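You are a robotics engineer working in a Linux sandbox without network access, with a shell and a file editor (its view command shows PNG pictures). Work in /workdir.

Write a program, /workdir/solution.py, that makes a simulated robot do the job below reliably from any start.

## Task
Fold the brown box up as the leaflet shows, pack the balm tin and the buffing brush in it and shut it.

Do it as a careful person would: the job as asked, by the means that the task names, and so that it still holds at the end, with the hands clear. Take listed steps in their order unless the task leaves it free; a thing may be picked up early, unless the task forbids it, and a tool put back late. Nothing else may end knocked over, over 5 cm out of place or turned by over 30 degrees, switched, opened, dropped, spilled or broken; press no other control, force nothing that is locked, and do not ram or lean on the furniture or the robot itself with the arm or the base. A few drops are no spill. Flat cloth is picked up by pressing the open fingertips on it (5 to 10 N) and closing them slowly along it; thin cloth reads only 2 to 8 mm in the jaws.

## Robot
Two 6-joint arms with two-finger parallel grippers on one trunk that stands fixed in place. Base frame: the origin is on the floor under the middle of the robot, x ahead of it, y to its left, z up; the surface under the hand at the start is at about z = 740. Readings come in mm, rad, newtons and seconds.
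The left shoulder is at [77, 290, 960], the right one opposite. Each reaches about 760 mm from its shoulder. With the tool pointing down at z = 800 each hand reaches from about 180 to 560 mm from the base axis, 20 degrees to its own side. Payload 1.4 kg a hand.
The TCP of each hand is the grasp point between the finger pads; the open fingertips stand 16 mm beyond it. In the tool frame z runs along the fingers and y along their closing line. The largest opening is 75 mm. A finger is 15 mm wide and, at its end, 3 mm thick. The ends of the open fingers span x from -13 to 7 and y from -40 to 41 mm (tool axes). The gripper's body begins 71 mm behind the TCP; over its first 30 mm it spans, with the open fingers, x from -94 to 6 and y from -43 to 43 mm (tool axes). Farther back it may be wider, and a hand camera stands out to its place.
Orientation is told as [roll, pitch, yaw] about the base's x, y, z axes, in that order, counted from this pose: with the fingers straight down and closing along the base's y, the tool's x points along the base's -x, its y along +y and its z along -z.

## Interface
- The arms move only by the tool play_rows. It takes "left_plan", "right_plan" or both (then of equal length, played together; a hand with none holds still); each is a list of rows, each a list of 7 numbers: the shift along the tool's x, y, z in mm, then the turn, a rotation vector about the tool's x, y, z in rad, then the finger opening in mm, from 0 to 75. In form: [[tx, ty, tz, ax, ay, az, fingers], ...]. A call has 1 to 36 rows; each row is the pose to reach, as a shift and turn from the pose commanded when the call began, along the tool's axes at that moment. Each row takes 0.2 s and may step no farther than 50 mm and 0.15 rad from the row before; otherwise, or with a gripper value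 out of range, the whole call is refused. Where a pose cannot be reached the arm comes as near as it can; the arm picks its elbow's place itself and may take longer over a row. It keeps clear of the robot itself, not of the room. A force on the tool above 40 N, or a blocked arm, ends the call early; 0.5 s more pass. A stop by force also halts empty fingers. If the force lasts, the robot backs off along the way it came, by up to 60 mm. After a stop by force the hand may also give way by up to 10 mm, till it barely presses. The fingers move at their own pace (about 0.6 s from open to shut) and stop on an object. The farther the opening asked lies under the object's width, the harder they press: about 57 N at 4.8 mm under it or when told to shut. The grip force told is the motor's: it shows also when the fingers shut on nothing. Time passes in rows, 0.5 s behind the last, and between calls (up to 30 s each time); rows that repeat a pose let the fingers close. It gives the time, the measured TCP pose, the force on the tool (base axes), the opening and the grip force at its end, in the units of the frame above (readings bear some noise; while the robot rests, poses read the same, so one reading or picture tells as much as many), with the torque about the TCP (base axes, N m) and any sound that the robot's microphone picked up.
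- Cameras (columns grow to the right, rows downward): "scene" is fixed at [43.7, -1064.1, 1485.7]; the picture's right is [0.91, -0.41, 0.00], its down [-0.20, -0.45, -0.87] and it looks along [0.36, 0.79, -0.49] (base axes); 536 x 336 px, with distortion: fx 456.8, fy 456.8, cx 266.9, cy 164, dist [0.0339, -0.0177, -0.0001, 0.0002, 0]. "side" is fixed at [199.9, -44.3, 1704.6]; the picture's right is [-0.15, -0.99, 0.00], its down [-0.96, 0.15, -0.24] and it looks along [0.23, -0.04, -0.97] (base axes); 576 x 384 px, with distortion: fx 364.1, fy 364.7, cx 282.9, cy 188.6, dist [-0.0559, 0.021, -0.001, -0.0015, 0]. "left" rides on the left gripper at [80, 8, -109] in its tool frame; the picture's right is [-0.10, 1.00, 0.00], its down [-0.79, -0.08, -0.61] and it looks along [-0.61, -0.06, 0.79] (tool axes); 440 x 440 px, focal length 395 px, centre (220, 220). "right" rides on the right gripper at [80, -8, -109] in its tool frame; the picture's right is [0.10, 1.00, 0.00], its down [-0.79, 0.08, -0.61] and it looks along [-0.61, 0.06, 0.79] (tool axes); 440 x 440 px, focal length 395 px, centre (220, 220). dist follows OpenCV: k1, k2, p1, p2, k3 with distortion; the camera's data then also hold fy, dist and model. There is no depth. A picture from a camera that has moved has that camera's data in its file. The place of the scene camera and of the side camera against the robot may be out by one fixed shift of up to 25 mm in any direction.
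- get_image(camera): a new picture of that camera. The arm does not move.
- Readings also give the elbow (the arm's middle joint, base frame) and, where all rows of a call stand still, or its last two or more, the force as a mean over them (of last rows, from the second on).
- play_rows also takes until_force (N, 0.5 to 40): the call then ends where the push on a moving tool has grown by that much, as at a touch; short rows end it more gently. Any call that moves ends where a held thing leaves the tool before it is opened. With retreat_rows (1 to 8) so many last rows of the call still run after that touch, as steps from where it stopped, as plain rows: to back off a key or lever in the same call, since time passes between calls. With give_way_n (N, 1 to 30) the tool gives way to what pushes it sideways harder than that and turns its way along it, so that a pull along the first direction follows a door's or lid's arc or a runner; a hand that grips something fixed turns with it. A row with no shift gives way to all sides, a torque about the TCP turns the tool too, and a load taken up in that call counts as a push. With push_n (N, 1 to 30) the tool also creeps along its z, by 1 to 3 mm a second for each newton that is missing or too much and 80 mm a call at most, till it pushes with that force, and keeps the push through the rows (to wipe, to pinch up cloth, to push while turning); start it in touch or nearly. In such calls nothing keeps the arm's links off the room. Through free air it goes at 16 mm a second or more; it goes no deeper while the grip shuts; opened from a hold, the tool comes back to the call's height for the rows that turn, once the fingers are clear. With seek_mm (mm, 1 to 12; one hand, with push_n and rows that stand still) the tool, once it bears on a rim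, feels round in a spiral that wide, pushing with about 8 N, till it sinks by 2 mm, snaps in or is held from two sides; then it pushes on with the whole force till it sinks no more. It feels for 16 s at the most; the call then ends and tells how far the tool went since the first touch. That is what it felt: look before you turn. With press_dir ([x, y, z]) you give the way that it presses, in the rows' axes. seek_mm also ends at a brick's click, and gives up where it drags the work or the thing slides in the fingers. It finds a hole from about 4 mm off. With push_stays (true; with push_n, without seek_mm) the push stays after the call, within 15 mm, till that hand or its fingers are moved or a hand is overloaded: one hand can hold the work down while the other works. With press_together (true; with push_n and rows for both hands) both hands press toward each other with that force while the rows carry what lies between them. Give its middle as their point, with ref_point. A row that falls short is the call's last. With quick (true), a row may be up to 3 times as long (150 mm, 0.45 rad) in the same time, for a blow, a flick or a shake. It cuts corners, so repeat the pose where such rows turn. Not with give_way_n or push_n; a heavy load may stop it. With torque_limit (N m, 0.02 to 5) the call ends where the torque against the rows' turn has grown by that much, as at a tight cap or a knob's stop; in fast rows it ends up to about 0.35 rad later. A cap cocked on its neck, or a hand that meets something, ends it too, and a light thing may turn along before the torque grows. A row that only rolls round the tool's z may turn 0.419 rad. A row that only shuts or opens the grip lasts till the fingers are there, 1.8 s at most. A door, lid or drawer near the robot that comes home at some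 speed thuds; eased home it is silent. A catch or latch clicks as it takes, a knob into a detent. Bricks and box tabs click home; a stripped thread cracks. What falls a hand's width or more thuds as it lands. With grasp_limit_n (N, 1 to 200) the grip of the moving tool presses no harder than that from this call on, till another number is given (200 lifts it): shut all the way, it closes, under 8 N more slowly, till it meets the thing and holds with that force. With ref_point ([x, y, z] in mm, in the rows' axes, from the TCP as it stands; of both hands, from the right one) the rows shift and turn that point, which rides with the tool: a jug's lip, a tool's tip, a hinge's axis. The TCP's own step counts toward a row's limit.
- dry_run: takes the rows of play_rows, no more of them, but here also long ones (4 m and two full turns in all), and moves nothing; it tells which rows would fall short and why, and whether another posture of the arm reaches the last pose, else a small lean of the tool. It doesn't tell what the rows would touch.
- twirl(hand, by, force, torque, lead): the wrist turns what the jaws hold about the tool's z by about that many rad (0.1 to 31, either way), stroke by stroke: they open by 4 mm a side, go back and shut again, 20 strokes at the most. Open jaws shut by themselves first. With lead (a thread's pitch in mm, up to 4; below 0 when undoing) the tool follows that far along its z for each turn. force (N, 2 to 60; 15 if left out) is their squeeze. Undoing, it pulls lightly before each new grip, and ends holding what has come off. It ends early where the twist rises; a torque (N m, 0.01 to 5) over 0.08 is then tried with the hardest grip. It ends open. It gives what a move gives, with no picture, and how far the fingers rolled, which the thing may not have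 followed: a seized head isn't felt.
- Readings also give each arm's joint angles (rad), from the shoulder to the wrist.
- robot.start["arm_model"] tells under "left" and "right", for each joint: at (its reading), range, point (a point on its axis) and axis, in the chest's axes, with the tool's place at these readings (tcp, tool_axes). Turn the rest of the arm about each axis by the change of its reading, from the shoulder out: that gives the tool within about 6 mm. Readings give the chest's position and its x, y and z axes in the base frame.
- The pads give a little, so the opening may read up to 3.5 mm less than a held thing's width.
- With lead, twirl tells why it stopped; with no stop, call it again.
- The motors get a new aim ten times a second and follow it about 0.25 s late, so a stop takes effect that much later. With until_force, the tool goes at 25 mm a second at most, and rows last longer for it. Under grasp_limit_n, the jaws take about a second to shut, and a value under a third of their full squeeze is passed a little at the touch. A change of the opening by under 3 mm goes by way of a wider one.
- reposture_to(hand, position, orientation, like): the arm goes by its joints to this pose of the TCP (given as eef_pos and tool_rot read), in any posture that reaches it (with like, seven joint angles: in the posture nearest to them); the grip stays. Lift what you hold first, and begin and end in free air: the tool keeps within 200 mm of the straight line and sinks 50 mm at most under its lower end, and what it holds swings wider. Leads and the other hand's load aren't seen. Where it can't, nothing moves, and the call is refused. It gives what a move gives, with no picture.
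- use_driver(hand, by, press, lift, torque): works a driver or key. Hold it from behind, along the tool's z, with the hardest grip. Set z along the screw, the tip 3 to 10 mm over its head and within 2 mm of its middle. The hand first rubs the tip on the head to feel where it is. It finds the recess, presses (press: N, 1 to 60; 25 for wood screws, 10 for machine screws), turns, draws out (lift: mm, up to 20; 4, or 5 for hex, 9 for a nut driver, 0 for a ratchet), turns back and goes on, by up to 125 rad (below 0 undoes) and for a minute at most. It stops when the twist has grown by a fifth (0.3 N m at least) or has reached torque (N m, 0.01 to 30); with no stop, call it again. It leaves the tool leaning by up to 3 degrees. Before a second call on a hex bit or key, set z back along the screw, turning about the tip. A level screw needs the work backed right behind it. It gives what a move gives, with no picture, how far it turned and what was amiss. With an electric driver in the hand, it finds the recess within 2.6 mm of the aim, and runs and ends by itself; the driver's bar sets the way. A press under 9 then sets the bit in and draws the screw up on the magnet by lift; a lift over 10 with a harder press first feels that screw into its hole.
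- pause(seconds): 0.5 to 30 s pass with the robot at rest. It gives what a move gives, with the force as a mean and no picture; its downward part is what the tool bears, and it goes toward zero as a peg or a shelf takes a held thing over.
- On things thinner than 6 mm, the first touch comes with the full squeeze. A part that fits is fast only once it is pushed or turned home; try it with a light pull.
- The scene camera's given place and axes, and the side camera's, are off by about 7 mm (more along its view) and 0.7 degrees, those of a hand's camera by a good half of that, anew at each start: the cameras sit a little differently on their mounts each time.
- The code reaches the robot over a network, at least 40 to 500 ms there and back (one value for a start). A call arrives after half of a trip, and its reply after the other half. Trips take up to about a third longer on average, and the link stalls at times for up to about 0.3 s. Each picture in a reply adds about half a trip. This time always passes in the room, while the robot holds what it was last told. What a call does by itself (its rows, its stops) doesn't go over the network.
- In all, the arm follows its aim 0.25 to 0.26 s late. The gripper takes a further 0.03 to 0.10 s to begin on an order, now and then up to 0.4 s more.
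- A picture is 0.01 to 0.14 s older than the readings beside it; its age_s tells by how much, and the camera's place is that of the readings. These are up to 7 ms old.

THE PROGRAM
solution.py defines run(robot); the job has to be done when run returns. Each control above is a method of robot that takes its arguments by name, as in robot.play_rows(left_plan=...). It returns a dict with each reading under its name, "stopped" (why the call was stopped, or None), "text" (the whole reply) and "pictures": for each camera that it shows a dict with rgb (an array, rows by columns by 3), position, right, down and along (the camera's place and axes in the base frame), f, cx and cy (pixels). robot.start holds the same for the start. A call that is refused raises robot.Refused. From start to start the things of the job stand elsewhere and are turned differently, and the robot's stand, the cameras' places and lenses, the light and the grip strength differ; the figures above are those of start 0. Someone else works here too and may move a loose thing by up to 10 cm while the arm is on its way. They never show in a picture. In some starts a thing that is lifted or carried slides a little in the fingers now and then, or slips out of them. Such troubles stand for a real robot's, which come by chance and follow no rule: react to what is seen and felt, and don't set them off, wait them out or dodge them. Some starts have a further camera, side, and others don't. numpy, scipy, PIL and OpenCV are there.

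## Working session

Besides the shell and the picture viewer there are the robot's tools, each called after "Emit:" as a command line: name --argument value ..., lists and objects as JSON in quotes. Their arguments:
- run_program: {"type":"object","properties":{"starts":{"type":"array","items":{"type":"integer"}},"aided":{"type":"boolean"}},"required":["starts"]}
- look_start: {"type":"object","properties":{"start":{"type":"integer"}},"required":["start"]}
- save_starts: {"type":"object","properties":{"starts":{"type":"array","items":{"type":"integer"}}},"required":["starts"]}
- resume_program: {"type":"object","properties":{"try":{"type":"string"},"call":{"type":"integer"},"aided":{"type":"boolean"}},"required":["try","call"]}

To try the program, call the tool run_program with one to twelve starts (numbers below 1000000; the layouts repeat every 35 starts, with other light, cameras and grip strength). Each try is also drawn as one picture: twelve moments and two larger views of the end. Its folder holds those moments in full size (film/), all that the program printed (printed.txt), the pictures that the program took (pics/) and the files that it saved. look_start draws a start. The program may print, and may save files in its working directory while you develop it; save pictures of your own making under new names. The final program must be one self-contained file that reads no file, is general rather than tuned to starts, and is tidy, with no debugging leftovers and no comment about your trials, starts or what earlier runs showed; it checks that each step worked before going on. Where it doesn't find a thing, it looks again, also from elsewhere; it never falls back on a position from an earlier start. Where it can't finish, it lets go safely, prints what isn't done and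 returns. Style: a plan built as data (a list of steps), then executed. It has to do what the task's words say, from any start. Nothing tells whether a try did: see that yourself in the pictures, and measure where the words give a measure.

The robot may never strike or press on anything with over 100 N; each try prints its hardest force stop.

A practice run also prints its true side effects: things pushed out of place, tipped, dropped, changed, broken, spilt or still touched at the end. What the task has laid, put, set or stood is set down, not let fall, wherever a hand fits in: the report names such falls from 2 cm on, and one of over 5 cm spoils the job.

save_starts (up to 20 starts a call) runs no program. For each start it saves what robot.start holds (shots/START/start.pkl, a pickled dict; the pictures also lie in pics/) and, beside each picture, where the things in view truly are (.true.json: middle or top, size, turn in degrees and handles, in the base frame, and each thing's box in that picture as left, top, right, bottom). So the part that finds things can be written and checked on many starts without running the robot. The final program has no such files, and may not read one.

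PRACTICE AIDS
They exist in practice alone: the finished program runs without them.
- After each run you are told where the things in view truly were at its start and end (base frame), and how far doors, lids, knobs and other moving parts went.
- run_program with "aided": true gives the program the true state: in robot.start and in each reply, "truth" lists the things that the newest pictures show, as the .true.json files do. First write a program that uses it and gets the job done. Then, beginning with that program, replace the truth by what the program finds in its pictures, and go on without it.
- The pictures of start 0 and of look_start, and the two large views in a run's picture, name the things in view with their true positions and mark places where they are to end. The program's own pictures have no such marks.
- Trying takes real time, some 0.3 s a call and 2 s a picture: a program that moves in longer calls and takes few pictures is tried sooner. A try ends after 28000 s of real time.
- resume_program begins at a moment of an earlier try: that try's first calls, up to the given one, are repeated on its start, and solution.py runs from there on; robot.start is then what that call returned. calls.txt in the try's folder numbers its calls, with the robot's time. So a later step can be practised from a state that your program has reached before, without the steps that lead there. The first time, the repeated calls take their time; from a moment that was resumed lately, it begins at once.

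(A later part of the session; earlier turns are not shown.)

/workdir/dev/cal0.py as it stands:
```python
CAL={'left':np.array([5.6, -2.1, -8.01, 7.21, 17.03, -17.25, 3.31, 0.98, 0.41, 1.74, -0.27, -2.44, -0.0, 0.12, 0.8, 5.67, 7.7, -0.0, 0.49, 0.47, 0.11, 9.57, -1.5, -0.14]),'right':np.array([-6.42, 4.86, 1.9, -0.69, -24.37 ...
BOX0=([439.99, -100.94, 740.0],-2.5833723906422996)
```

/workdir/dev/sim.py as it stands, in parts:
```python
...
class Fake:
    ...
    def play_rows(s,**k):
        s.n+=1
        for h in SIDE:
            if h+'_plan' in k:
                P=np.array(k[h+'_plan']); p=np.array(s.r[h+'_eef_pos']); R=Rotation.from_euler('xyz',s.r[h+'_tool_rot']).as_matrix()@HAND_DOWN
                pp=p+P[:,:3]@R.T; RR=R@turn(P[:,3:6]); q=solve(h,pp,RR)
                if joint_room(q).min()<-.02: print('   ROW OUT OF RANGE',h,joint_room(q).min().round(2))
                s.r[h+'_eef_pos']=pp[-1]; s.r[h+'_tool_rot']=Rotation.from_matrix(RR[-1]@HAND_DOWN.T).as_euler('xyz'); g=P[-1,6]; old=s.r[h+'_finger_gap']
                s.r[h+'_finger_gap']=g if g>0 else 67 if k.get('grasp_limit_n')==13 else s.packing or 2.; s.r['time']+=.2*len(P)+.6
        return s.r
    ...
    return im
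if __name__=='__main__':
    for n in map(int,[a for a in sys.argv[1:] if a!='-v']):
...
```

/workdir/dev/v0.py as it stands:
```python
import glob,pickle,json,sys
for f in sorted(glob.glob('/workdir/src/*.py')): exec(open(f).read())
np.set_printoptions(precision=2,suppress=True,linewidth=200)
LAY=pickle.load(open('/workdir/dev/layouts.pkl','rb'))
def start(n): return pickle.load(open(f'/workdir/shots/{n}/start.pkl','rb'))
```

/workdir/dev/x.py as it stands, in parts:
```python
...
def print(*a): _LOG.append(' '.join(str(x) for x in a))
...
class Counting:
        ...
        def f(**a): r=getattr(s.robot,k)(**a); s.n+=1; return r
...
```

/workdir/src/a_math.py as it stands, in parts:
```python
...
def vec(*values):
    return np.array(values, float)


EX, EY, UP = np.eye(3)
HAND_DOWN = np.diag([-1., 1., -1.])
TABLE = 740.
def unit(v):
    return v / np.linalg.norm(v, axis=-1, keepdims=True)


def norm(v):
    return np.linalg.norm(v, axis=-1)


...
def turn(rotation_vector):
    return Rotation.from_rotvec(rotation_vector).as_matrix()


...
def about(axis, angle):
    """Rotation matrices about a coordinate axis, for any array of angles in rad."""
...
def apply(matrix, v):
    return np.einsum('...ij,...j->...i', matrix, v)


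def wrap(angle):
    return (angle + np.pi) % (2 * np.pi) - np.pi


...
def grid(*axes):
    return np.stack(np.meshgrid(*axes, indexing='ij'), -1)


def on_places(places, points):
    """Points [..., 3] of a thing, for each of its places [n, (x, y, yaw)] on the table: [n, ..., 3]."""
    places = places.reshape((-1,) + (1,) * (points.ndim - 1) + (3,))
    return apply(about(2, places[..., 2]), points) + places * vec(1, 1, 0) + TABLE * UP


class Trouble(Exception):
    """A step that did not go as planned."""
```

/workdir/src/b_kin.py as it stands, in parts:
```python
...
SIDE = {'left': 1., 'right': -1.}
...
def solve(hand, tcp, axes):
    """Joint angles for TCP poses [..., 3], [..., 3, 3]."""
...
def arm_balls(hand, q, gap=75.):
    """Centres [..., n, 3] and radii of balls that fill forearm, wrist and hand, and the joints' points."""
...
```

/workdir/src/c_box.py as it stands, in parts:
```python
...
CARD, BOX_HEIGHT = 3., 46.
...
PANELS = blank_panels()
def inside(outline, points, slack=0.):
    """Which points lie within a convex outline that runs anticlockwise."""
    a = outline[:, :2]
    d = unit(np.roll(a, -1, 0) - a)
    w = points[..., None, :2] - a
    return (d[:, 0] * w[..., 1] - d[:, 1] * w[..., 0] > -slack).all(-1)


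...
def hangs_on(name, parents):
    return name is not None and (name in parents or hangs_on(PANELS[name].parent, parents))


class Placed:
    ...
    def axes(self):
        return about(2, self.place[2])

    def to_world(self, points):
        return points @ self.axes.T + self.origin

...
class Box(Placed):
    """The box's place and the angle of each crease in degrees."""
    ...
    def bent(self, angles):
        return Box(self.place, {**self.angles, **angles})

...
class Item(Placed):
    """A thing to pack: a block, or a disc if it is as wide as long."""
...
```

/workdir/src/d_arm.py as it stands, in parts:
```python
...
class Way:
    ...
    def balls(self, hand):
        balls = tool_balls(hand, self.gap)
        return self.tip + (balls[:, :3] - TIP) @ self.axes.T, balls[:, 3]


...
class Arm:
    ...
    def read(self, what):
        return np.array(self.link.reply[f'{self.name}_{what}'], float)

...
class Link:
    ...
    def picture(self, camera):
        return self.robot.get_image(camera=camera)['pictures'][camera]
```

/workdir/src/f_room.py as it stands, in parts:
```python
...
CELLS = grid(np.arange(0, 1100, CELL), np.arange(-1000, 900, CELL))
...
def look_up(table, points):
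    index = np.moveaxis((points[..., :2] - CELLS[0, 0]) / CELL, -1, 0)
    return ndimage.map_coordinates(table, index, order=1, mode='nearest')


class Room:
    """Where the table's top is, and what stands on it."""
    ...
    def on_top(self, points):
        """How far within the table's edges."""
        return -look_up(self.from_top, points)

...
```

```bash
cd /workdir; python3 - <<'E'
exec(open('/workdir/dev/v0.py').read())
print(collections.Counter((k,p.get('model'),p['rgb'].shape) for n in range(35) for k,p in start(n)['pictures'].items()))
print(np.array([p['dist'] for n in range(35) for k,p in start(n)['pictures'].items() if 'dist' in p]).__abs__().max(0))
print(np.array([start(n)['chest position'] for n in range(35)]).std(0),np.array([start(n)['chest axes'] for n in range(35)]).std(0))
E
cat > src/h_vision.py <<'E'
# ---------------------------------------------------------------- pictures

BENCH_COLOUR = vec(.67, 1, .94)


def colour_balanced(rgb):
    green = rgb[(rgb[..., 0] < .84 * rgb[..., 1]) & (rgb[..., 1] > 50)]
    if len(green) < 3000:
        return rgb
    return rgb * np.float32(BENCH_COLOUR / np.median(green / green[:, 1:2], 0))


class View:
    """A picture without distortion, the place of its camera, and the colour of each pixel."""

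    def __init__(self, camera, picture):
        self.camera = camera
        self.position = vec(*picture['position'])
        self.axes = Rotation.from_matrix(np.c_[picture['right'], picture['down'], picture['along']]).as_matrix()
        self.focal, self.centre = vec(picture['f'], picture.get('fy', picture['f'])), vec(picture['cx'], picture['cy'])
        lens = np.c_[np.diag([*self.focal, 0])[:, :2], [*self.centre, 1]]
        rgb = cv2.undistort(np.float32(picture['rgb']), lens, vec(*picture.get('dist', [0] * 5)))
        self.seen = cv2.erode(np.uint8(rgb.sum(-1) > 0), np.ones((3, 3)))
        r, g, b = np.moveaxis(colour_balanced(cv2.GaussianBlur(rgb, (0, 0), .7) + 1), 2, 0)
        self.warmth = r - .555 * (g + b)            # zero half way between card and bench
        self.green = (r < .85 * g) & (b < 1.15 * g) & (g > 22)
        self.red = (r > 1.5 * g) & (b > .64 * g) & (r > 50)
        self.tan = (r > 1.3 * b) & (r > 1.04 * g) & (r > 65) & ~self.red
        self.pale = (r > 105) & (r < 1.3 * b) & (r > .95 * g)
        self.evidence = None

    def nudged(self, twist):
        """With the camera shifted (mm) and turned (mrad)."""
        view = copy.copy(self)
        view.position, view.axes = self.position + twist[:3], turn(twist[3:6] / 1000) @ self.axes
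        return view

    def depth(self, points):
        return np.maximum((points - self.position) @ self.axes[:, 2], 1.)

    def project(self, points):
        own = (points - self.position) @ self.axes
        return own[..., :2] / np.maximum(own[..., 2:], 1.) * self.focal + self.centre

    def scale(self, points):
        """Pixels per mm."""
        return self.focal[0] / self.depth(points)

    def at(self, image, pixels):
        return ndimage.map_coordinates(np.float32(image), np.moveaxis(pixels, -1, 0)[::-1], order=1)

    def on_table(self):
        """Where each pixel's ray meets the table's plane."""
        rays = (grid(*map(np.arange, self.seen.shape))[..., ::-1] - self.centre) / self.focal
        rays = np.dstack([rays, np.ones(self.seen.shape)]) @ self.axes.T
        return self.position + rays * (TABLE - self.position[2]) / np.minimum(rays[..., 2:], -1e-3)

    def drawn(self, solids):
        """A mask of convex solids, each given by its corners."""
        mask = np.zeros(self.seen.shape, np.uint8)
        for corners in solids:
            if self.depth(corners).min() > 15:
                cv2.fillConvexPoly(mask, cv2.convexHull(np.int32(self.project(corners) * 16)), 1, shift=4)
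        return mask

    def hide(self, centres, radii):
        """Marks as unseen what lies behind these balls."""
        for pixel, radius, scale, depth in zip(self.project(centres), radii, self.scale(centres), self.depth(centres)):
            if depth > radius + 8:
                cv2.circle(self.seen, np.int32(pixel).tolist(), int(radius * scale) + 2, 0, -1)

    def weigh(self, room=None, items=()):
        """Finds which pixels speak for card (1) and against it (-1): floor, leaflet and items say nothing."""
        if room:
            points = self.on_table()
            bench = (room.on_top(points) > 6) & (look_up(room.from_tall, points) > 5)
        else:
            green = np.argwhere(cv2.erode(np.uint8(self.green), np.ones((7, 7))))[:, ::-1]
            bench = np.zeros(self.seen.shape, np.uint8)
            if len(green):
                cv2.fillConvexPoly(bench, cv2.convexHull(np.int32(green)), 1)
        free = 1 - self.drawn(item.to_world(item.cloud() * 1.2) for item in items)
        self.evidence = (np.float32(self.tan) * bench * free - self.green) * self.seen
        return self


# ---------------------------------------------------------------- finding the box in pictures

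def panel_corners(box):
    """The corners of both faces of each panel, in the world."""
    folds = box.folds()
    return [box.to_world(np.vstack([panel.outline + UP * CARD / 2, panel.outline - UP * CARD / 2]) @ folds[name][0].T
                         + folds[name][1]) for name, panel in PANELS.items()]


def rim_samples():
    """Points along the rims of both faces of the flat panels: panel's number, point, and the rim's direction."""
    rows = []
    for number, panel in enumerate(PANELS.values()):
        for a, b in zip(panel.outline, np.roll(panel.outline, -1, 0)):
            for t, face in itertools.product(np.linspace(2.5, norm(b - a) - 2.5, int(norm(b - a) / 5)), (-1, 1)):
                rows.append([number, *(a + t * unit(b - a) + face * CARD / 2 * UP), *unit(b - a)])
    rows = np.array(rows)
    return rows[:, 0].astype(int), rows[:, 1:4], rows[:, 4:]


RIM_PANELS, RIM_POINTS, RIM_DIRECTIONS = rim_samples()


def rim(box, step=0.):
    folds = box.folds()
    rotations, shifts = (np.array([folds[name][k] for name in PANELS])[RIM_PANELS] for k in (0, 1))
    return box.to_world(apply(rotations, RIM_POINTS + step * RIM_DIRECTIONS) + shifts)


def silhouette(view, box):
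    """The numbers of the rim's samples that lie on the box's outline in a view, with their outward normals."""
    points = rim(box)
    pixels = view.project(points)
    normals = unit((view.project(rim(box, 1.)) - pixels)[:, ::-1] * (1, -1) + 1e-9)
    numbers = np.flatnonzero((view.at(view.seen, pixels) > .99) & (view.depth(points) > 40))
    numbers, normals = np.tile(numbers, 2), np.vstack([normals[numbers], -normals[numbers]])
    for corners in panel_corners(box):
        hull = cv2.convexHull(np.float32(view.project(corners)))[:, 0]
        free = ~inside(hull, pixels[numbers] + .1 * normals) & ~inside(hull, pixels[numbers] + 4 * normals)
        numbers, normals = numbers[free], normals[free]
    return numbers, normals


def find_edges(view, pixels, normals, reach):
    """How far along each normal card gives way to bench; NaN where it doesn't within reach."""
    steps = np.arange(-int(reach) - 3, int(reach) + 3.1, .5)
    lines = pixels[:, None] + steps[:, None] * normals[:, None]
    warmth, seen = view.at(view.warmth, lines), view.at(view.seen, lines) > .99
    card, green = (view.at(mask, lines) > .5 for mask in (view.tan, view.green))
    before, after = warmth[:, 5:-6], warmth[:, 6:-5]
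    edge = ((before > 0) & (after <= 0) & (card[:, :-11] | card[:, 3:-8]) & green[:, 11:]
            & seen[:, :-11] & seen[:, 11:])
    offsets = np.where(edge, steps[5:-6] + .5 * before / np.maximum(before - after, 1e-6), np.inf)
    offsets = offsets[np.arange(len(pixels)), abs(offsets).argmin(1)]
    return np.where(abs(offsets) <= reach, offsets, np.nan)


class Fit:
    """Fits the box's place, some of its creases and the cameras' poses to the edges of card against bench."""

    def __init__(self, views, box, place_spread, angle_spreads, view_spreads):
        self.given_views, self.given_box, self.names = views, box, list(angle_spreads)
        self.spreads = np.r_[place_spread, list(angle_spreads.values()),
                             np.ravel([[shift] * 3 + [spin] * 3 + [.4] for shift, spin in view_spreads])]
        self.x = np.zeros(len(self.spreads))
        self.own = 3 + len(self.names)
        self.information = None

    def box(self, x=None):
        x = self.x if x is None else x
        box = self.given_box.at(self.given_box.place + x[:3] * vec(1, 1, np.pi / 180))
        return box.bent({name: box.angles[name] + change for name, change in zip(self.names, x[3:])})

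    def twist(self, k, x=None):
        """A camera's shift and turn, and by how many pixels the card looks too wide to it."""
        return (self.x if x is None else x)[self.own + 7 * k:][:7]

    def view(self, k):
        return self.given_views[k].nudged(self.twist(k))

    def equations(self, k, reach, without):
        """For one view: each edge's offset in mm, how it changes with each unknown, and its spread."""
        view, box = self.view(k), self.box()
        numbers, normals = silhouette(view, box)
        points = rim(box)[numbers]
        pixels, scale = view.project(points), view.scale(points)
        offsets = find_edges(view, pixels, normals, max(reach * view.scale(box.origin).clip(.2, 2.5), 2))
        wanted = np.array([not hangs_on(name, without) for name in PANELS])[RIM_PANELS[numbers]]
        found = np.isfinite(offsets) & wanted
        rates = np.zeros((len(numbers), len(self.x)))
        for column in [*range(self.own), *range(self.own + 7 * k, self.own + 7 * k + 6)]:
            x = self.x + .1 * (np.arange(len(self.x)) == column)
            moved = self.given_views[k].nudged(self.twist(k, x)).project(
                rim(self.box(x))[numbers] if column < self.own else points)
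            rates[:, column] = ((moved - pixels) * normals).sum(1) / .1
        rates[:, self.own + 7 * k + 6] = 1
        return (((offsets - self.twist(k)[6]) / scale)[found], (rates / scale[:, None])[found],
                np.hypot(.3 / scale, .35)[found])

    def run(self, reaches, without=()):
        """Looks for the edges within ever shorter reaches, in mm."""
        for reach in reaches:
            offsets, rates, spreads = (np.concatenate(part) for part in zip(
                *(self.equations(k, reach, without) for k in range(len(self.given_views)))))
            step = 0 * self.x
            for tolerance in np.array([2, 1, .5, .3, .3]) * reach:
                errors = (offsets - rates @ step) / np.maximum(tolerance, 1.5 * spreads)
                weights = 1 / (1 + errors ** 2) ** 2 / spreads ** 2 / 6
                self.information = (rates.T * weights) @ rates
                step = np.linalg.solve(self.information + np.diag(self.spreads ** -2.),
                                       rates.T @ (weights * offsets) - self.x / self.spreads ** 2)
            self.x = self.x + step
        return self

    def agreement(self):
        """How many of the outline's samples lie on an edge, and how many are belied by the pictures."""
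        box, good, bad = self.box(), 0, 0
        for k in range(len(self.given_views)):
            view = self.view(k)
            numbers, normals = silhouette(view, box)
            pixels, near = view.project(rim(box)[numbers]), 1 + 2 * view.scale(box.origin).clip(.2, 2.5)
            on_edge = np.isfinite(find_edges(view, pixels, normals, near))
            within, beyond = (view.at(view.evidence, pixels + side * (near + 1) * normals) for side in (-1, 1))
            good, bad = good + on_edge.sum(), bad + (~on_edge & ((within < -.5) | (beyond > .5))).sum()
        return good, bad


def places_around(place, distance, degrees, stride):
    steps = np.arange(-distance, distance + 1, stride)
    return place + grid(steps, steps, np.radians(np.arange(-degrees, degrees + 1, stride * .4))).reshape(-1, 3)


def overlaps(views, box, places):
    """How well the box at each of these places covers card and keeps off the bench's green."""
    cloud = box.cloud()
    cloud = cloud[np.random.default_rng(0).permutation(len(cloud))[:70 if len(places) > 20000 else 200]]
    return np.concatenate([sum(view.at(view.evidence, view.project(on_places(part, cloud))).mean(1) for view in views)
                           for part in np.array_split(places, len(places) // 4000 + 1)])


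def best_place(views, box, distance, degrees, stride):
    """The best place near the box's, and its overlap."""
    place = box.place
    for extent in ((distance, degrees, stride), (stride, stride * .4, stride / 3)):
        places = places_around(place, *extent)
        scores = overlaps(views, box, places) - 1e-4 * norm((places - box.place) * vec(1, 1, 150))
        place = places[np.argmax(scores)]
    return box.at(place), scores.max()


def likely_places(views, box, count):
    """The best few places on the whole table, each well apart from the others."""
    places = grid(np.arange(220, 760, 20.), np.arange(-640, 640, 20.), [0.]).reshape(-1, 3)
    middle = box.cloud().mean(0, keepdims=True)
    cover = sum(view.at(cv2.blur(view.evidence, (15, 15)), view.project(on_places(places, middle)))[:, 0]
                for view in views)
    places = (places[cover > -.4, None] + np.outer(np.radians(np.arange(0, 360, 8)), UP)).reshape(-1, 3)
    if not len(places):
        return []
    scores, boxes = overlaps(views, box, places), []
    for _ in range(count):
        best = places[np.argmax(scores)]
        boxes.append(box.at(best))
        scores[(norm((places - best)[:, :2]) < 80) & (abs(wrap(places[:, 2] - best[2])) < .6)] = -np.inf
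    return boxes


def covered(views, box):
    """The area in mm² of card that the box covers in the views, less that of bench."""
    corners = panel_corners(box)
    return sum(float((view.evidence * view.drawn(corners)).sum()) / view.scale(box.origin) ** 2 for view in views)


def scan_creases(views, box, names, least_gain):
    """Tries each crease at every angle, and takes another angle where it fits the pictures that much better."""
    for name in names:
        angles = np.arange(0, 126, 5.)
        gains = np.array([covered(views, box.bent({name: angle})) for angle in angles]) - covered(views, box)
        gains -= least_gain * (1 + abs(angles - box.angles[name]) / 60)
        if gains.max() > 0:
            box = box.bent({name: angles[np.argmax(gains)]})
    return box


# ---------------------------------------------------------------- finding the bench and the items

def from_above(views, images, cells, height):
    """For each view, an image of it as seen from above on a level plane."""
    points = np.dstack([cells, np.full(cells.shape[:2], TABLE + height)])
    return np.array([view.at(image, view.project(points)) for view, image in zip(views, images)])


def largest_part(mask):
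    labels, count = ndimage.label(mask)
    return labels == np.argmax(np.bincount(labels[mask], minlength=2)[1:]) + 1 if count else mask


def map_room(views, things):
    """The bench is the green rectangle; what no view sees as green stands on it. The things are left out."""
    green = (from_above(views, [view.green * view.seen for view in views], CELLS, 0) > .6).any(0)
    bench = largest_part(ndimage.binary_closing(ndimage.binary_opening(green), iterations=3)) & green
    if bench.sum() < 100:
        raise Trouble('the bench is not in view')
    corners = cv2.boxPoints(cv2.minAreaRect(np.float32(CELLS[bench])))
    top = inside(cv2.convexHull(corners)[:, 0], CELLS, 1.)
    taken = top & ~green
    for points in things:
        taken &= cKDTree(points[:, :2]).query(CELLS, distance_upper_bound=30)[0] > 25
    labels, count = ndimage.label(ndimage.binary_opening(taken, np.ones((2, 2))))
    pale = from_above(views, [view.pale * view.seen for view in views], CELLS, 0).max(0) > .5
    leaflets = np.flatnonzero(ndimage.sum(ndimage.binary_erosion(pale), labels, np.arange(count + 1)) > 40)
    tall = np.isin(labels, leaflets[leaflets > 0])
    return Room(top, labels > 0, tall)


def find_item(views, item, box, room, near=None):
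    """The place where the item's top fits the pictures best, and how well from 0 to 1."""
    size = 2.5
    low, high = (vec(170, -700), vec(830, 700)) if near is None else (near[:2] - 190, near[:2] + 190)
    cells = grid(*(np.arange(a, b, size) for a, b in zip(low, high)))
    images, weights = [], []
    for view in views:
        seen = view.seen if item.round else view.seen * (1 - cv2.dilate(view.drawn(panel_corners(box)), np.ones((3, 3))))
        weights.append(seen * view.scale(box.origin if near is None else vec(*near[:2], TABLE)).clip(.2, 1.5))
        colour = view.red | view.tan if not item.round else cv2.morphologyEx(
            np.uint8(view.red), cv2.MORPH_CLOSE, np.ones((2 * int(5 * weights[-1].max()) + 1,) * 2))
        images.append((2. * colour - 1) * weights[-1])
    height = item.size[2] - (4 if item.round else 7)
    match = np.float32(from_above(views, images, cells, height).sum(0)
                       / np.maximum(from_above(views, weights, cells, height).sum(0), .2))
    allowed = (room.on_top(cells) > 0) & (look_up(room.from_tall, cells) > 0)
    offsets = grid(*[np.arange(-28, 29) * size] * 2)
    best = -1., None
    for yaw in [0.] if item.round else np.radians(np.arange(0, 180, 4)):
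        outline = item.outline() @ about(2, yaw).T
        body, ring = inside(outline, offsets), inside(outline, offsets, 14) & ~inside(outline, offsets)
        template = cv2.GaussianBlur(np.float32(body / body.sum() - ring / ring.sum()), (0, 0), 1.2)
        scores = np.where(allowed, cv2.filter2D(match, -1, template, borderType=cv2.BORDER_CONSTANT), -1)
        scores /= 2 * template[body].sum()
        if scores.max() > best[0]:
            best = scores.max(), vec(*cells.reshape(-1, 2)[np.argmax(scores)], yaw)
    return best[1], best[0]


E
cat > dev/v1.py <<'E'
exec(open('/workdir/dev/v0.py').read())
import time
def robot_balls(h,q,gap):
    c,r,p=arm_balls(h,q,gap); return np.vstack([c,np.linspace(p[1],p[2],6)]),np.r_[r,[45]*6]
def views_of(s,names):
    V=[]
    for k in names:
        v=View(k,s['pictures'][k])
        for h in SIDE:
            R=Rotation.from_euler('xyz',s[h+'_tool_rot']).as_matrix()@HAND_DOWN; c,r=robot_balls(h,solve(h,np.array(s[h+'_eef_pos']),R),75.); v.hide(c,r+(0 if k==h else 12))
        V.append(v.weigh())
    return V
def room_image(room,box=None,items=()):
    im=np.zeros(room.top.shape+(3,),np.uint8); im[room.top]=(70,110,40); im[room.low]=(0,0,170); im[room.tall]=(210,210,210)
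    im=cv2.resize(im,None,fx=2,fy=2,interpolation=cv2.INTER_NEAREST)
    for th,c in [(box,(90,170,220))]+[(i,(255,0,255)) for i in items]:
        if th is not None and th.place is not None:
            for p in th.to_world(th.cloud()): cv2.circle(im,(int((p[1]+1005)/5),int((p[0]+5)/5)),1,c,-1)
    return np.ascontiguousarray(im[::-1,::-1])
if __name__=='__main__':
  ims=[]
  for n in range(35):
    s=start(n); xe,yl,c,yaw,tin,br,by=LAY[n]; t=time.process_time(); V=views_of(s,['scene'])
    B=likely_places(V,Box((0,0,0)),3); res=[best_place(V,b,20,8,10) for b in B]; t1=time.process_time()-t
    F=[Fit(V,b,(30,30,10),{},[(10,10)]).run((12,8,5,3)) for b,_ in res]; A=[f.agreement() for f in F]; k=np.argmax([g-b for g,b in A]); b=F[k].box()
    room=map_room(V,[b.to_world(b.cloud())]); its=[Item('tin',(53,53,25)),Item('brush',(104,36,29))]; o=[]
    for it,tr in zip(its,(tin,br)):
        it.place,sc=find_item(V,it,b,room); o.append(f'{(it.place[:2]-tr[:2]).round()} {sc:.2f}')
    print(n,k,(b.place[:2]-c[:2]).round(),round(np.degrees(wrap(b.place[2]-np.radians(yaw)))),np.round([r[1] for r in res],2),np.array(A).tolist(),*o,round((np.degrees(it.place[2])-by+90)%180-90),f'{t1:.1f} {time.process_time()-t:.1f}')
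    ims.append(room_image(room,b,its)); cv2.putText(ims[-1],str(n),(5,20),0,.7,(255,255,255))
  ims.append(0*ims[0]); cv2.imwrite('/workdir/v/m.png',cv2.resize(np.vstack([np.hstack(ims[i:i+6]) for i in range(0,36,6)]),None,fx=.7,fy=.7,interpolation=cv2.INTER_AREA))
E
export OMP_NUM_THREADS=1 OPENBLAS_NUM_THREADS=1; python3 dev/v1.py
```

```text
Counter({('scene', 'radial', (336, 536, 3)): 35, ('right', None, (440, 440, 3)): 35, ('left', None, (440, 440, 3)): 35, ('side', 'radial', (384, 576, 3)): 35})
[0.06 0.02 0.   0.   0.  ]
[0.12 0.1  0.09] [[0. 0. 0.]
 [0. 0. 0.]
 [0. 0. 0.]]
0 1 [-4. -6.] 0 [0.8  0.84 0.71] [[121, 71], [231, 0], [231, 1]] [ -4. -38.] 0.86 [ -2. -19.] 0.77 1 0.5 1.1
1 1 [10. 25.] 0 [0.82 0.82 0.64] [[98, 72], [227, 2], [31, 158]] [2. 4.] 0.81 [-218.  -44.] 0.47 45 0.5 1.1
2 1 [-20.  12.] 1 [0.83 0.82 0.7 ] [[124, 139], [317, 3], [32, 185]] [-110.  -60.] 0.30 [-18.   4.] 0.62 8 0.5 1.1
3 0 [ 3. -4.] 0 [0.81 0.83 0.61] [[221, 1], [104, 67], [70, 148]] [94. 18.] 0.19 [  8. -28.] 0.57 -17 0.5 1.1
4 0 [-2.  4.] 0 [0.76 0.77 0.58] [[241, 2], [123, 61], [144, 93]] [-50. -90.] 0.32 [-10. -13.] 0.75 5 0.5 1.1
5 0 [ 9. -5.] 1 [0.67 0.67 0.59] [[213, 3], [85, 63], [42, 187]] [ 6. -0.] 0.92 [6. 0.] 0.96 1 0.5 1.1
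6 0 [-0. -4.] 1 [0.72 0.71 0.65] [[215, 0], [89, 84], [214, 0]] [-16.   0.] 0.97 [-19.  -2.] 0.94 -2 0.5 1.2
7 1 [-16.   0.] 1 [0.83 0.8  0.61] [[121, 57], [221, 0], [83, 131]] [-176. -770.] 0.20 [-32.   5.] 0.88 0 0.6 1.2
8 0 [-1.  5.] 0 [0.85 0.84 0.67] [[199, 0], [90, 64], [40, 186]] [ 2. 16.] 0.87 [ 4. 20.] 0.67 4 0.5 1.1
9 1 [-12. -19.] 0 [0.51 0.53 0.43] [[69, 45], [156, 0], [40, 68]] [-17. -12.] 0.98 [-21. -11.] 0.97 -1 0.5 1.1
10 0 [-8. 19.] 0 [0.73 0.71 0.66] [[225, 0], [119, 77], [42, 133]] [   8. -242.] 0.34 [-322. -526.] 0.68 -57 0.6 1.2
11 0 [11. 10.] 0 [0.95 0.88 0.69] [[265, 0], [108, 101], [73, 176]] [12.  5.] 0.97 [13.  3.] 0.97 1 0.4 1.1
12 0 [-4. -7.] 0 [0.69 0.66 0.54] [[190, 0], [77, 106], [25, 134]] [  10. -263.] 0.29 [ 229. -318.] 0.49 -17 0.5 1.1
13 0 [ 15. -13.] -1 [0.86 0.86 0.72] [[242, 0], [75, 109], [88, 117]] [ 14. -21.] 0.93 [167.  -0.] 0.53 53 0.6 1.2
14 1 [19. -6.] 0 [0.76 0.73 0.61] [[118, 56], [219, 5], [104, 111]] [ 182. -100.] 0.19 [ 22. -10.] 0.83 3 0.5 1.1
15 1 [1. 2.] 0 [0.71 0.72 0.55] [[94, 80], [199, 2], [24, 161]] [-17. -32.] 0.47 [-14. -28.] 0.62 11 0.5 1.1
16 0 [ 8. 13.] -1 [0.84 0.84 0.75] [[241, 0], [101, 99], [62, 177]] [ 16. -70.] 0.14 [ 250. -460.] 0.42 -16 0.6 1.2
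17 1 [-11.  -6.] 0 [0.79 0.82 0.73] [[78, 88], [211, 0], [95, 83]] [ 148. -274.] 0.32 [ -36. -444.] 0.26 -69 0.5 1.1
18 0 [-13. -22.] 0 [0.82 0.84 0.64] [[206, 1], [93, 76], [13, 169]] [-20. -15.] 0.98 [-20. -20.] 0.96 -2 0.5 1.1
19 1 [20. 17.] -1 [0.66 0.67 0.57] [[46, 89], [160, 1], [19, 112]] [ -33. -170.] 0.28 [26. 17.] 0.84 5 0.5 1.0
20 0 [-4. -4.] 0 [0.92 0.89 0.74] [[207, 1], [91, 67], [35, 103]] [ 2. -6.] 0.83 [  4. -13.] 0.96 1 0.5 1.1
21 1 [ 2. 13.] 0 [0.82 0.82 0.69] [[143, 62], [194, 2], [35, 144]] [ -76. -148.] 0.29 [-4.  0.] 0.69 -11 0.5 1.1
22 1 [ 8. -9.] 0 [0.85 0.88 0.71] [[108, 89], [240, 1], [38, 150]] [ 12. -14.] 0.88 [-110.    2.] 0.55 -60 0.5 1.1
23 0 [-12.  15.] -1 [0.68 0.67 0.59] [[153, 0], [69, 35], [39, 164]] [-12.  16.] 0.98 [-221. -714.] 0.73 60 0.5 1.0
24 0 [-18.  14.] 0 [0.73 0.76 0.72] [[160, 4], [86, 43], [160, 4]] [-158. -124.] 0.27 [-26.  12.] 0.82 0 0.5 1.2
25 1 [-3. 14.] 0 [0.93 0.97 0.76] [[131, 70], [294, 0], [46, 167]] [  -8. -758.] 0.65 [-216. -668.] 0.86 82 0.5 1.1
26 1 [11. -0.] 0 [0.85 0.86 0.68] [[97, 125], [259, 0], [33, 213]] [15. -4.] 0.84 [13. -2.] 0.82 0 0.5 1.1
27 1 [-5. -6.] 0 [0.69 0.69 0.55] [[110, 76], [224, 28], [36, 88]] [-6.  4.] 0.98 [-5.  6.] 0.60 2 0.5 1.1
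28 1 [-23.  -8.] 0 [0.85 0.87 0.75] [[131, 96], [258, 1], [47, 140]] [-30.  -8.] 0.81 [-28. -12.] 0.62 -7 0.5 1.1
29 1 [-14.  -2.] 0 [0.85 0.88 0.73] [[95, 78], [191, 1], [60, 111]] [-8.  2.] 0.97 [-2. -1.] 0.93 3 0.5 1.1
30 1 [-19.  -4.] 0 [0.87 0.87 0.75] [[125, 66], [226, 2], [57, 117]] [-116. -819.] 0.55 [-310. -727.] 0.58 -51 0.5 1.1
31 0 [  1. -11.] 1 [0.88 0.86 0.75] [[261, 4], [151, 96], [20, 180]] [ -2. -16.] 0.88 [ 3. -9.] 0.58 -3 0.5 1.1
32 1 [-6. 19.] 0 [0.73 0.78 0.63] [[58, 109], [196, 0], [58, 114]] [-14.   4.] 0.92 [-186.   92.] 0.52 55 0.6 1.2
33 0 [-4. -6.] 0 [0.67 0.7  0.56] [[202, 0], [64, 88], [27, 158]] [-16.   4.] 0.98 [-18.   6.] 0.97 0 0.5 1.1
34 2 [-11.  20.] 0 [0.83 0.83 0.66] [[134, 83], [252, 1], [257, 0]] [-14.  16.] 0.64 [-14.  11.] 0.56 -4 0.5 1.1
```

View /workdir/v/m.png

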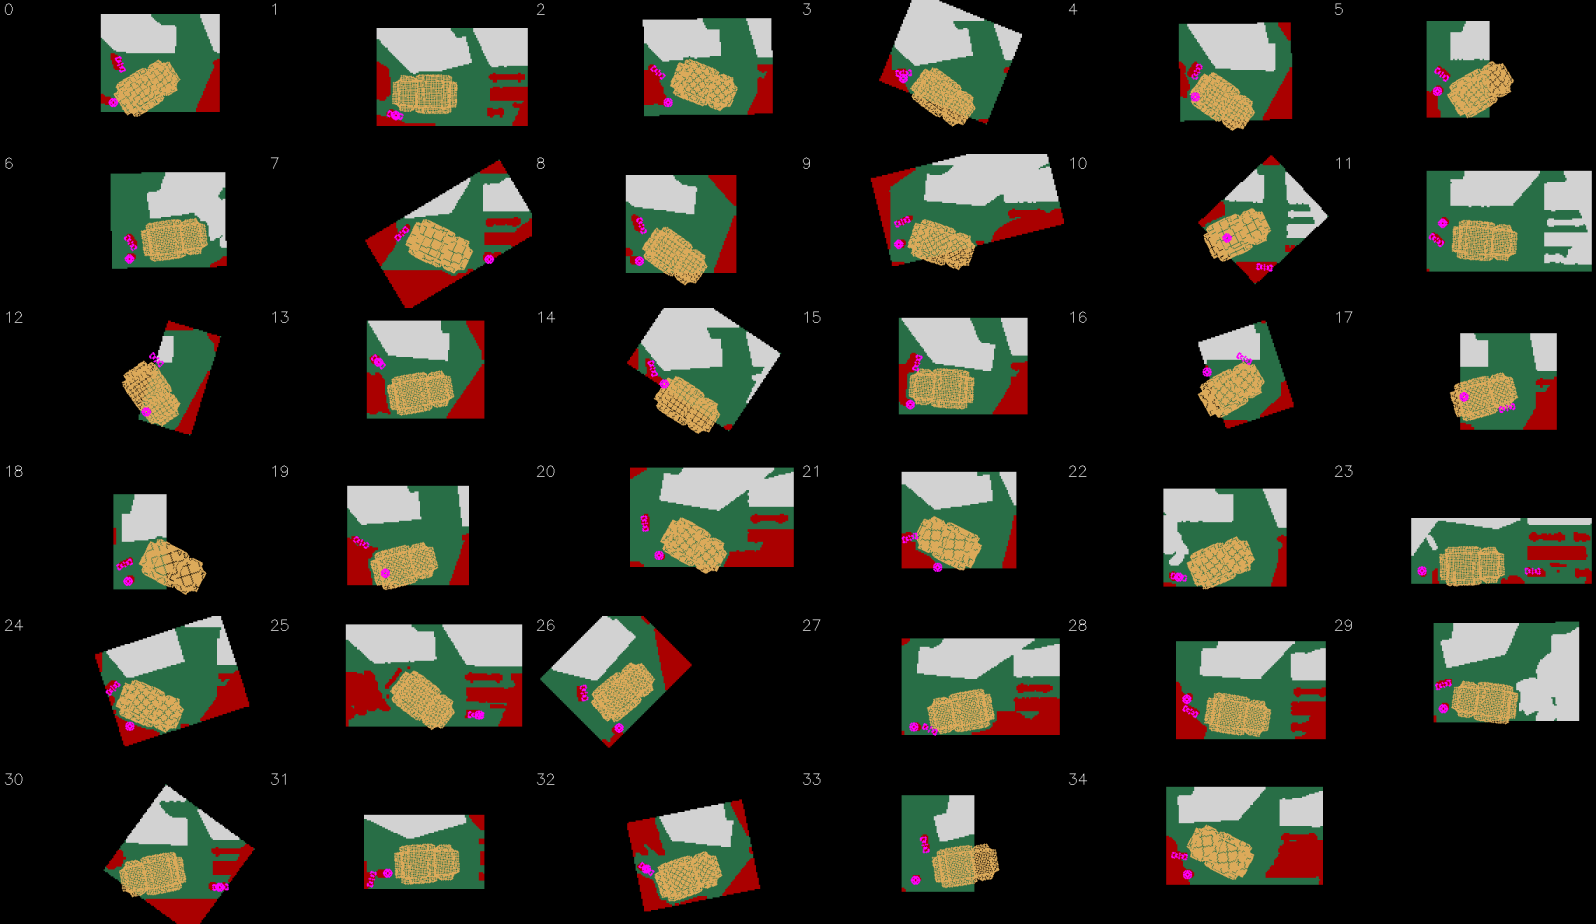

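```bash
cd /workdir; ls; wc -l src/*.py dev/*.py | tail -80; cat tools/mk.sh
```

```text
dev
old
pics
runs
shots
solution.py
src
start0
tools
v
   145 src/b_kin.py
   162 src/c_box.py
   183 src/d_arm.py
   199 src/e_moves.py
    57 src/f_room.py
   182 src/g_plan.py
   330 src/h_vision.py
   247 src/i_job.py
   338 src/j_steps.py
     7 dev/all.py
     2 dev/cal0.py
    22 dev/cam.py
    14 dev/e1.py
    22 dev/e10.py
    27 dev/e11.py
    50 dev/e12.py
    44 dev/e13.py
    23 dev/e14.py
    26 dev/e15.py
    24 dev/e16.py
    10 dev/e17.py
    13 dev/e18.py
    22 dev/e19.py
    27 dev/e2.py
    17 dev/e20.py
     6 dev/e21.py
    17 dev/e22.py
    14 dev/e23.py
     4 dev/e24.py
    12 dev/e25.py
     8 dev/e26.py
     8 dev/e27.py
     8 dev/e28.py
     9 dev/e29.py
    21 dev/e3.py
    14 dev/e30.py
    16 dev/e31.py
    16 dev/e32.py
    16 dev/e33.py
    18 dev/e34.py
    11 dev/e35.py
    18 dev/e36.py
    10 dev/e37.py
     7 dev/e38.py
     5 dev/e39.py
    14 dev/e4.py
    16 dev/e40.py
    17 dev/e41.py
     7 dev/e42.py
    16 dev/e43.py
    17 dev/e44.py
    10 dev/e45.py
    14 dev/e46.py
     5 dev/e47.py
    11 dev/e48.py
    33 dev/e49.py
    25 dev/e5.py
     7 dev/e50.py
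     7 dev/e51.py
    17 dev/e52.py
    14 dev/e6.py
    16 dev/e7.py
    28 dev/e8.py
    21 dev/e9.py
    72 dev/exp.py
   127 dev/exp2.py
    52 dev/exp3.py
     9 dev/feas.py
    47 dev/fit0.py
    51 dev/kin.py
    48 dev/lib0.py
     9 dev/model.py
     6 dev/off.py
    56 dev/sim.py
    12 dev/tip.py
     5 dev/v0.py
    31 dev/v1.py
     8 dev/why.py
    69 dev/x.py
  3422 total
#!/bin/bash
cd /workdir; cat src/*.py dev/cal0.py dev/x.py dev/$1.py > solution.py; python3 -c "import ast;ast.parse(open('solution.py').read())"
```

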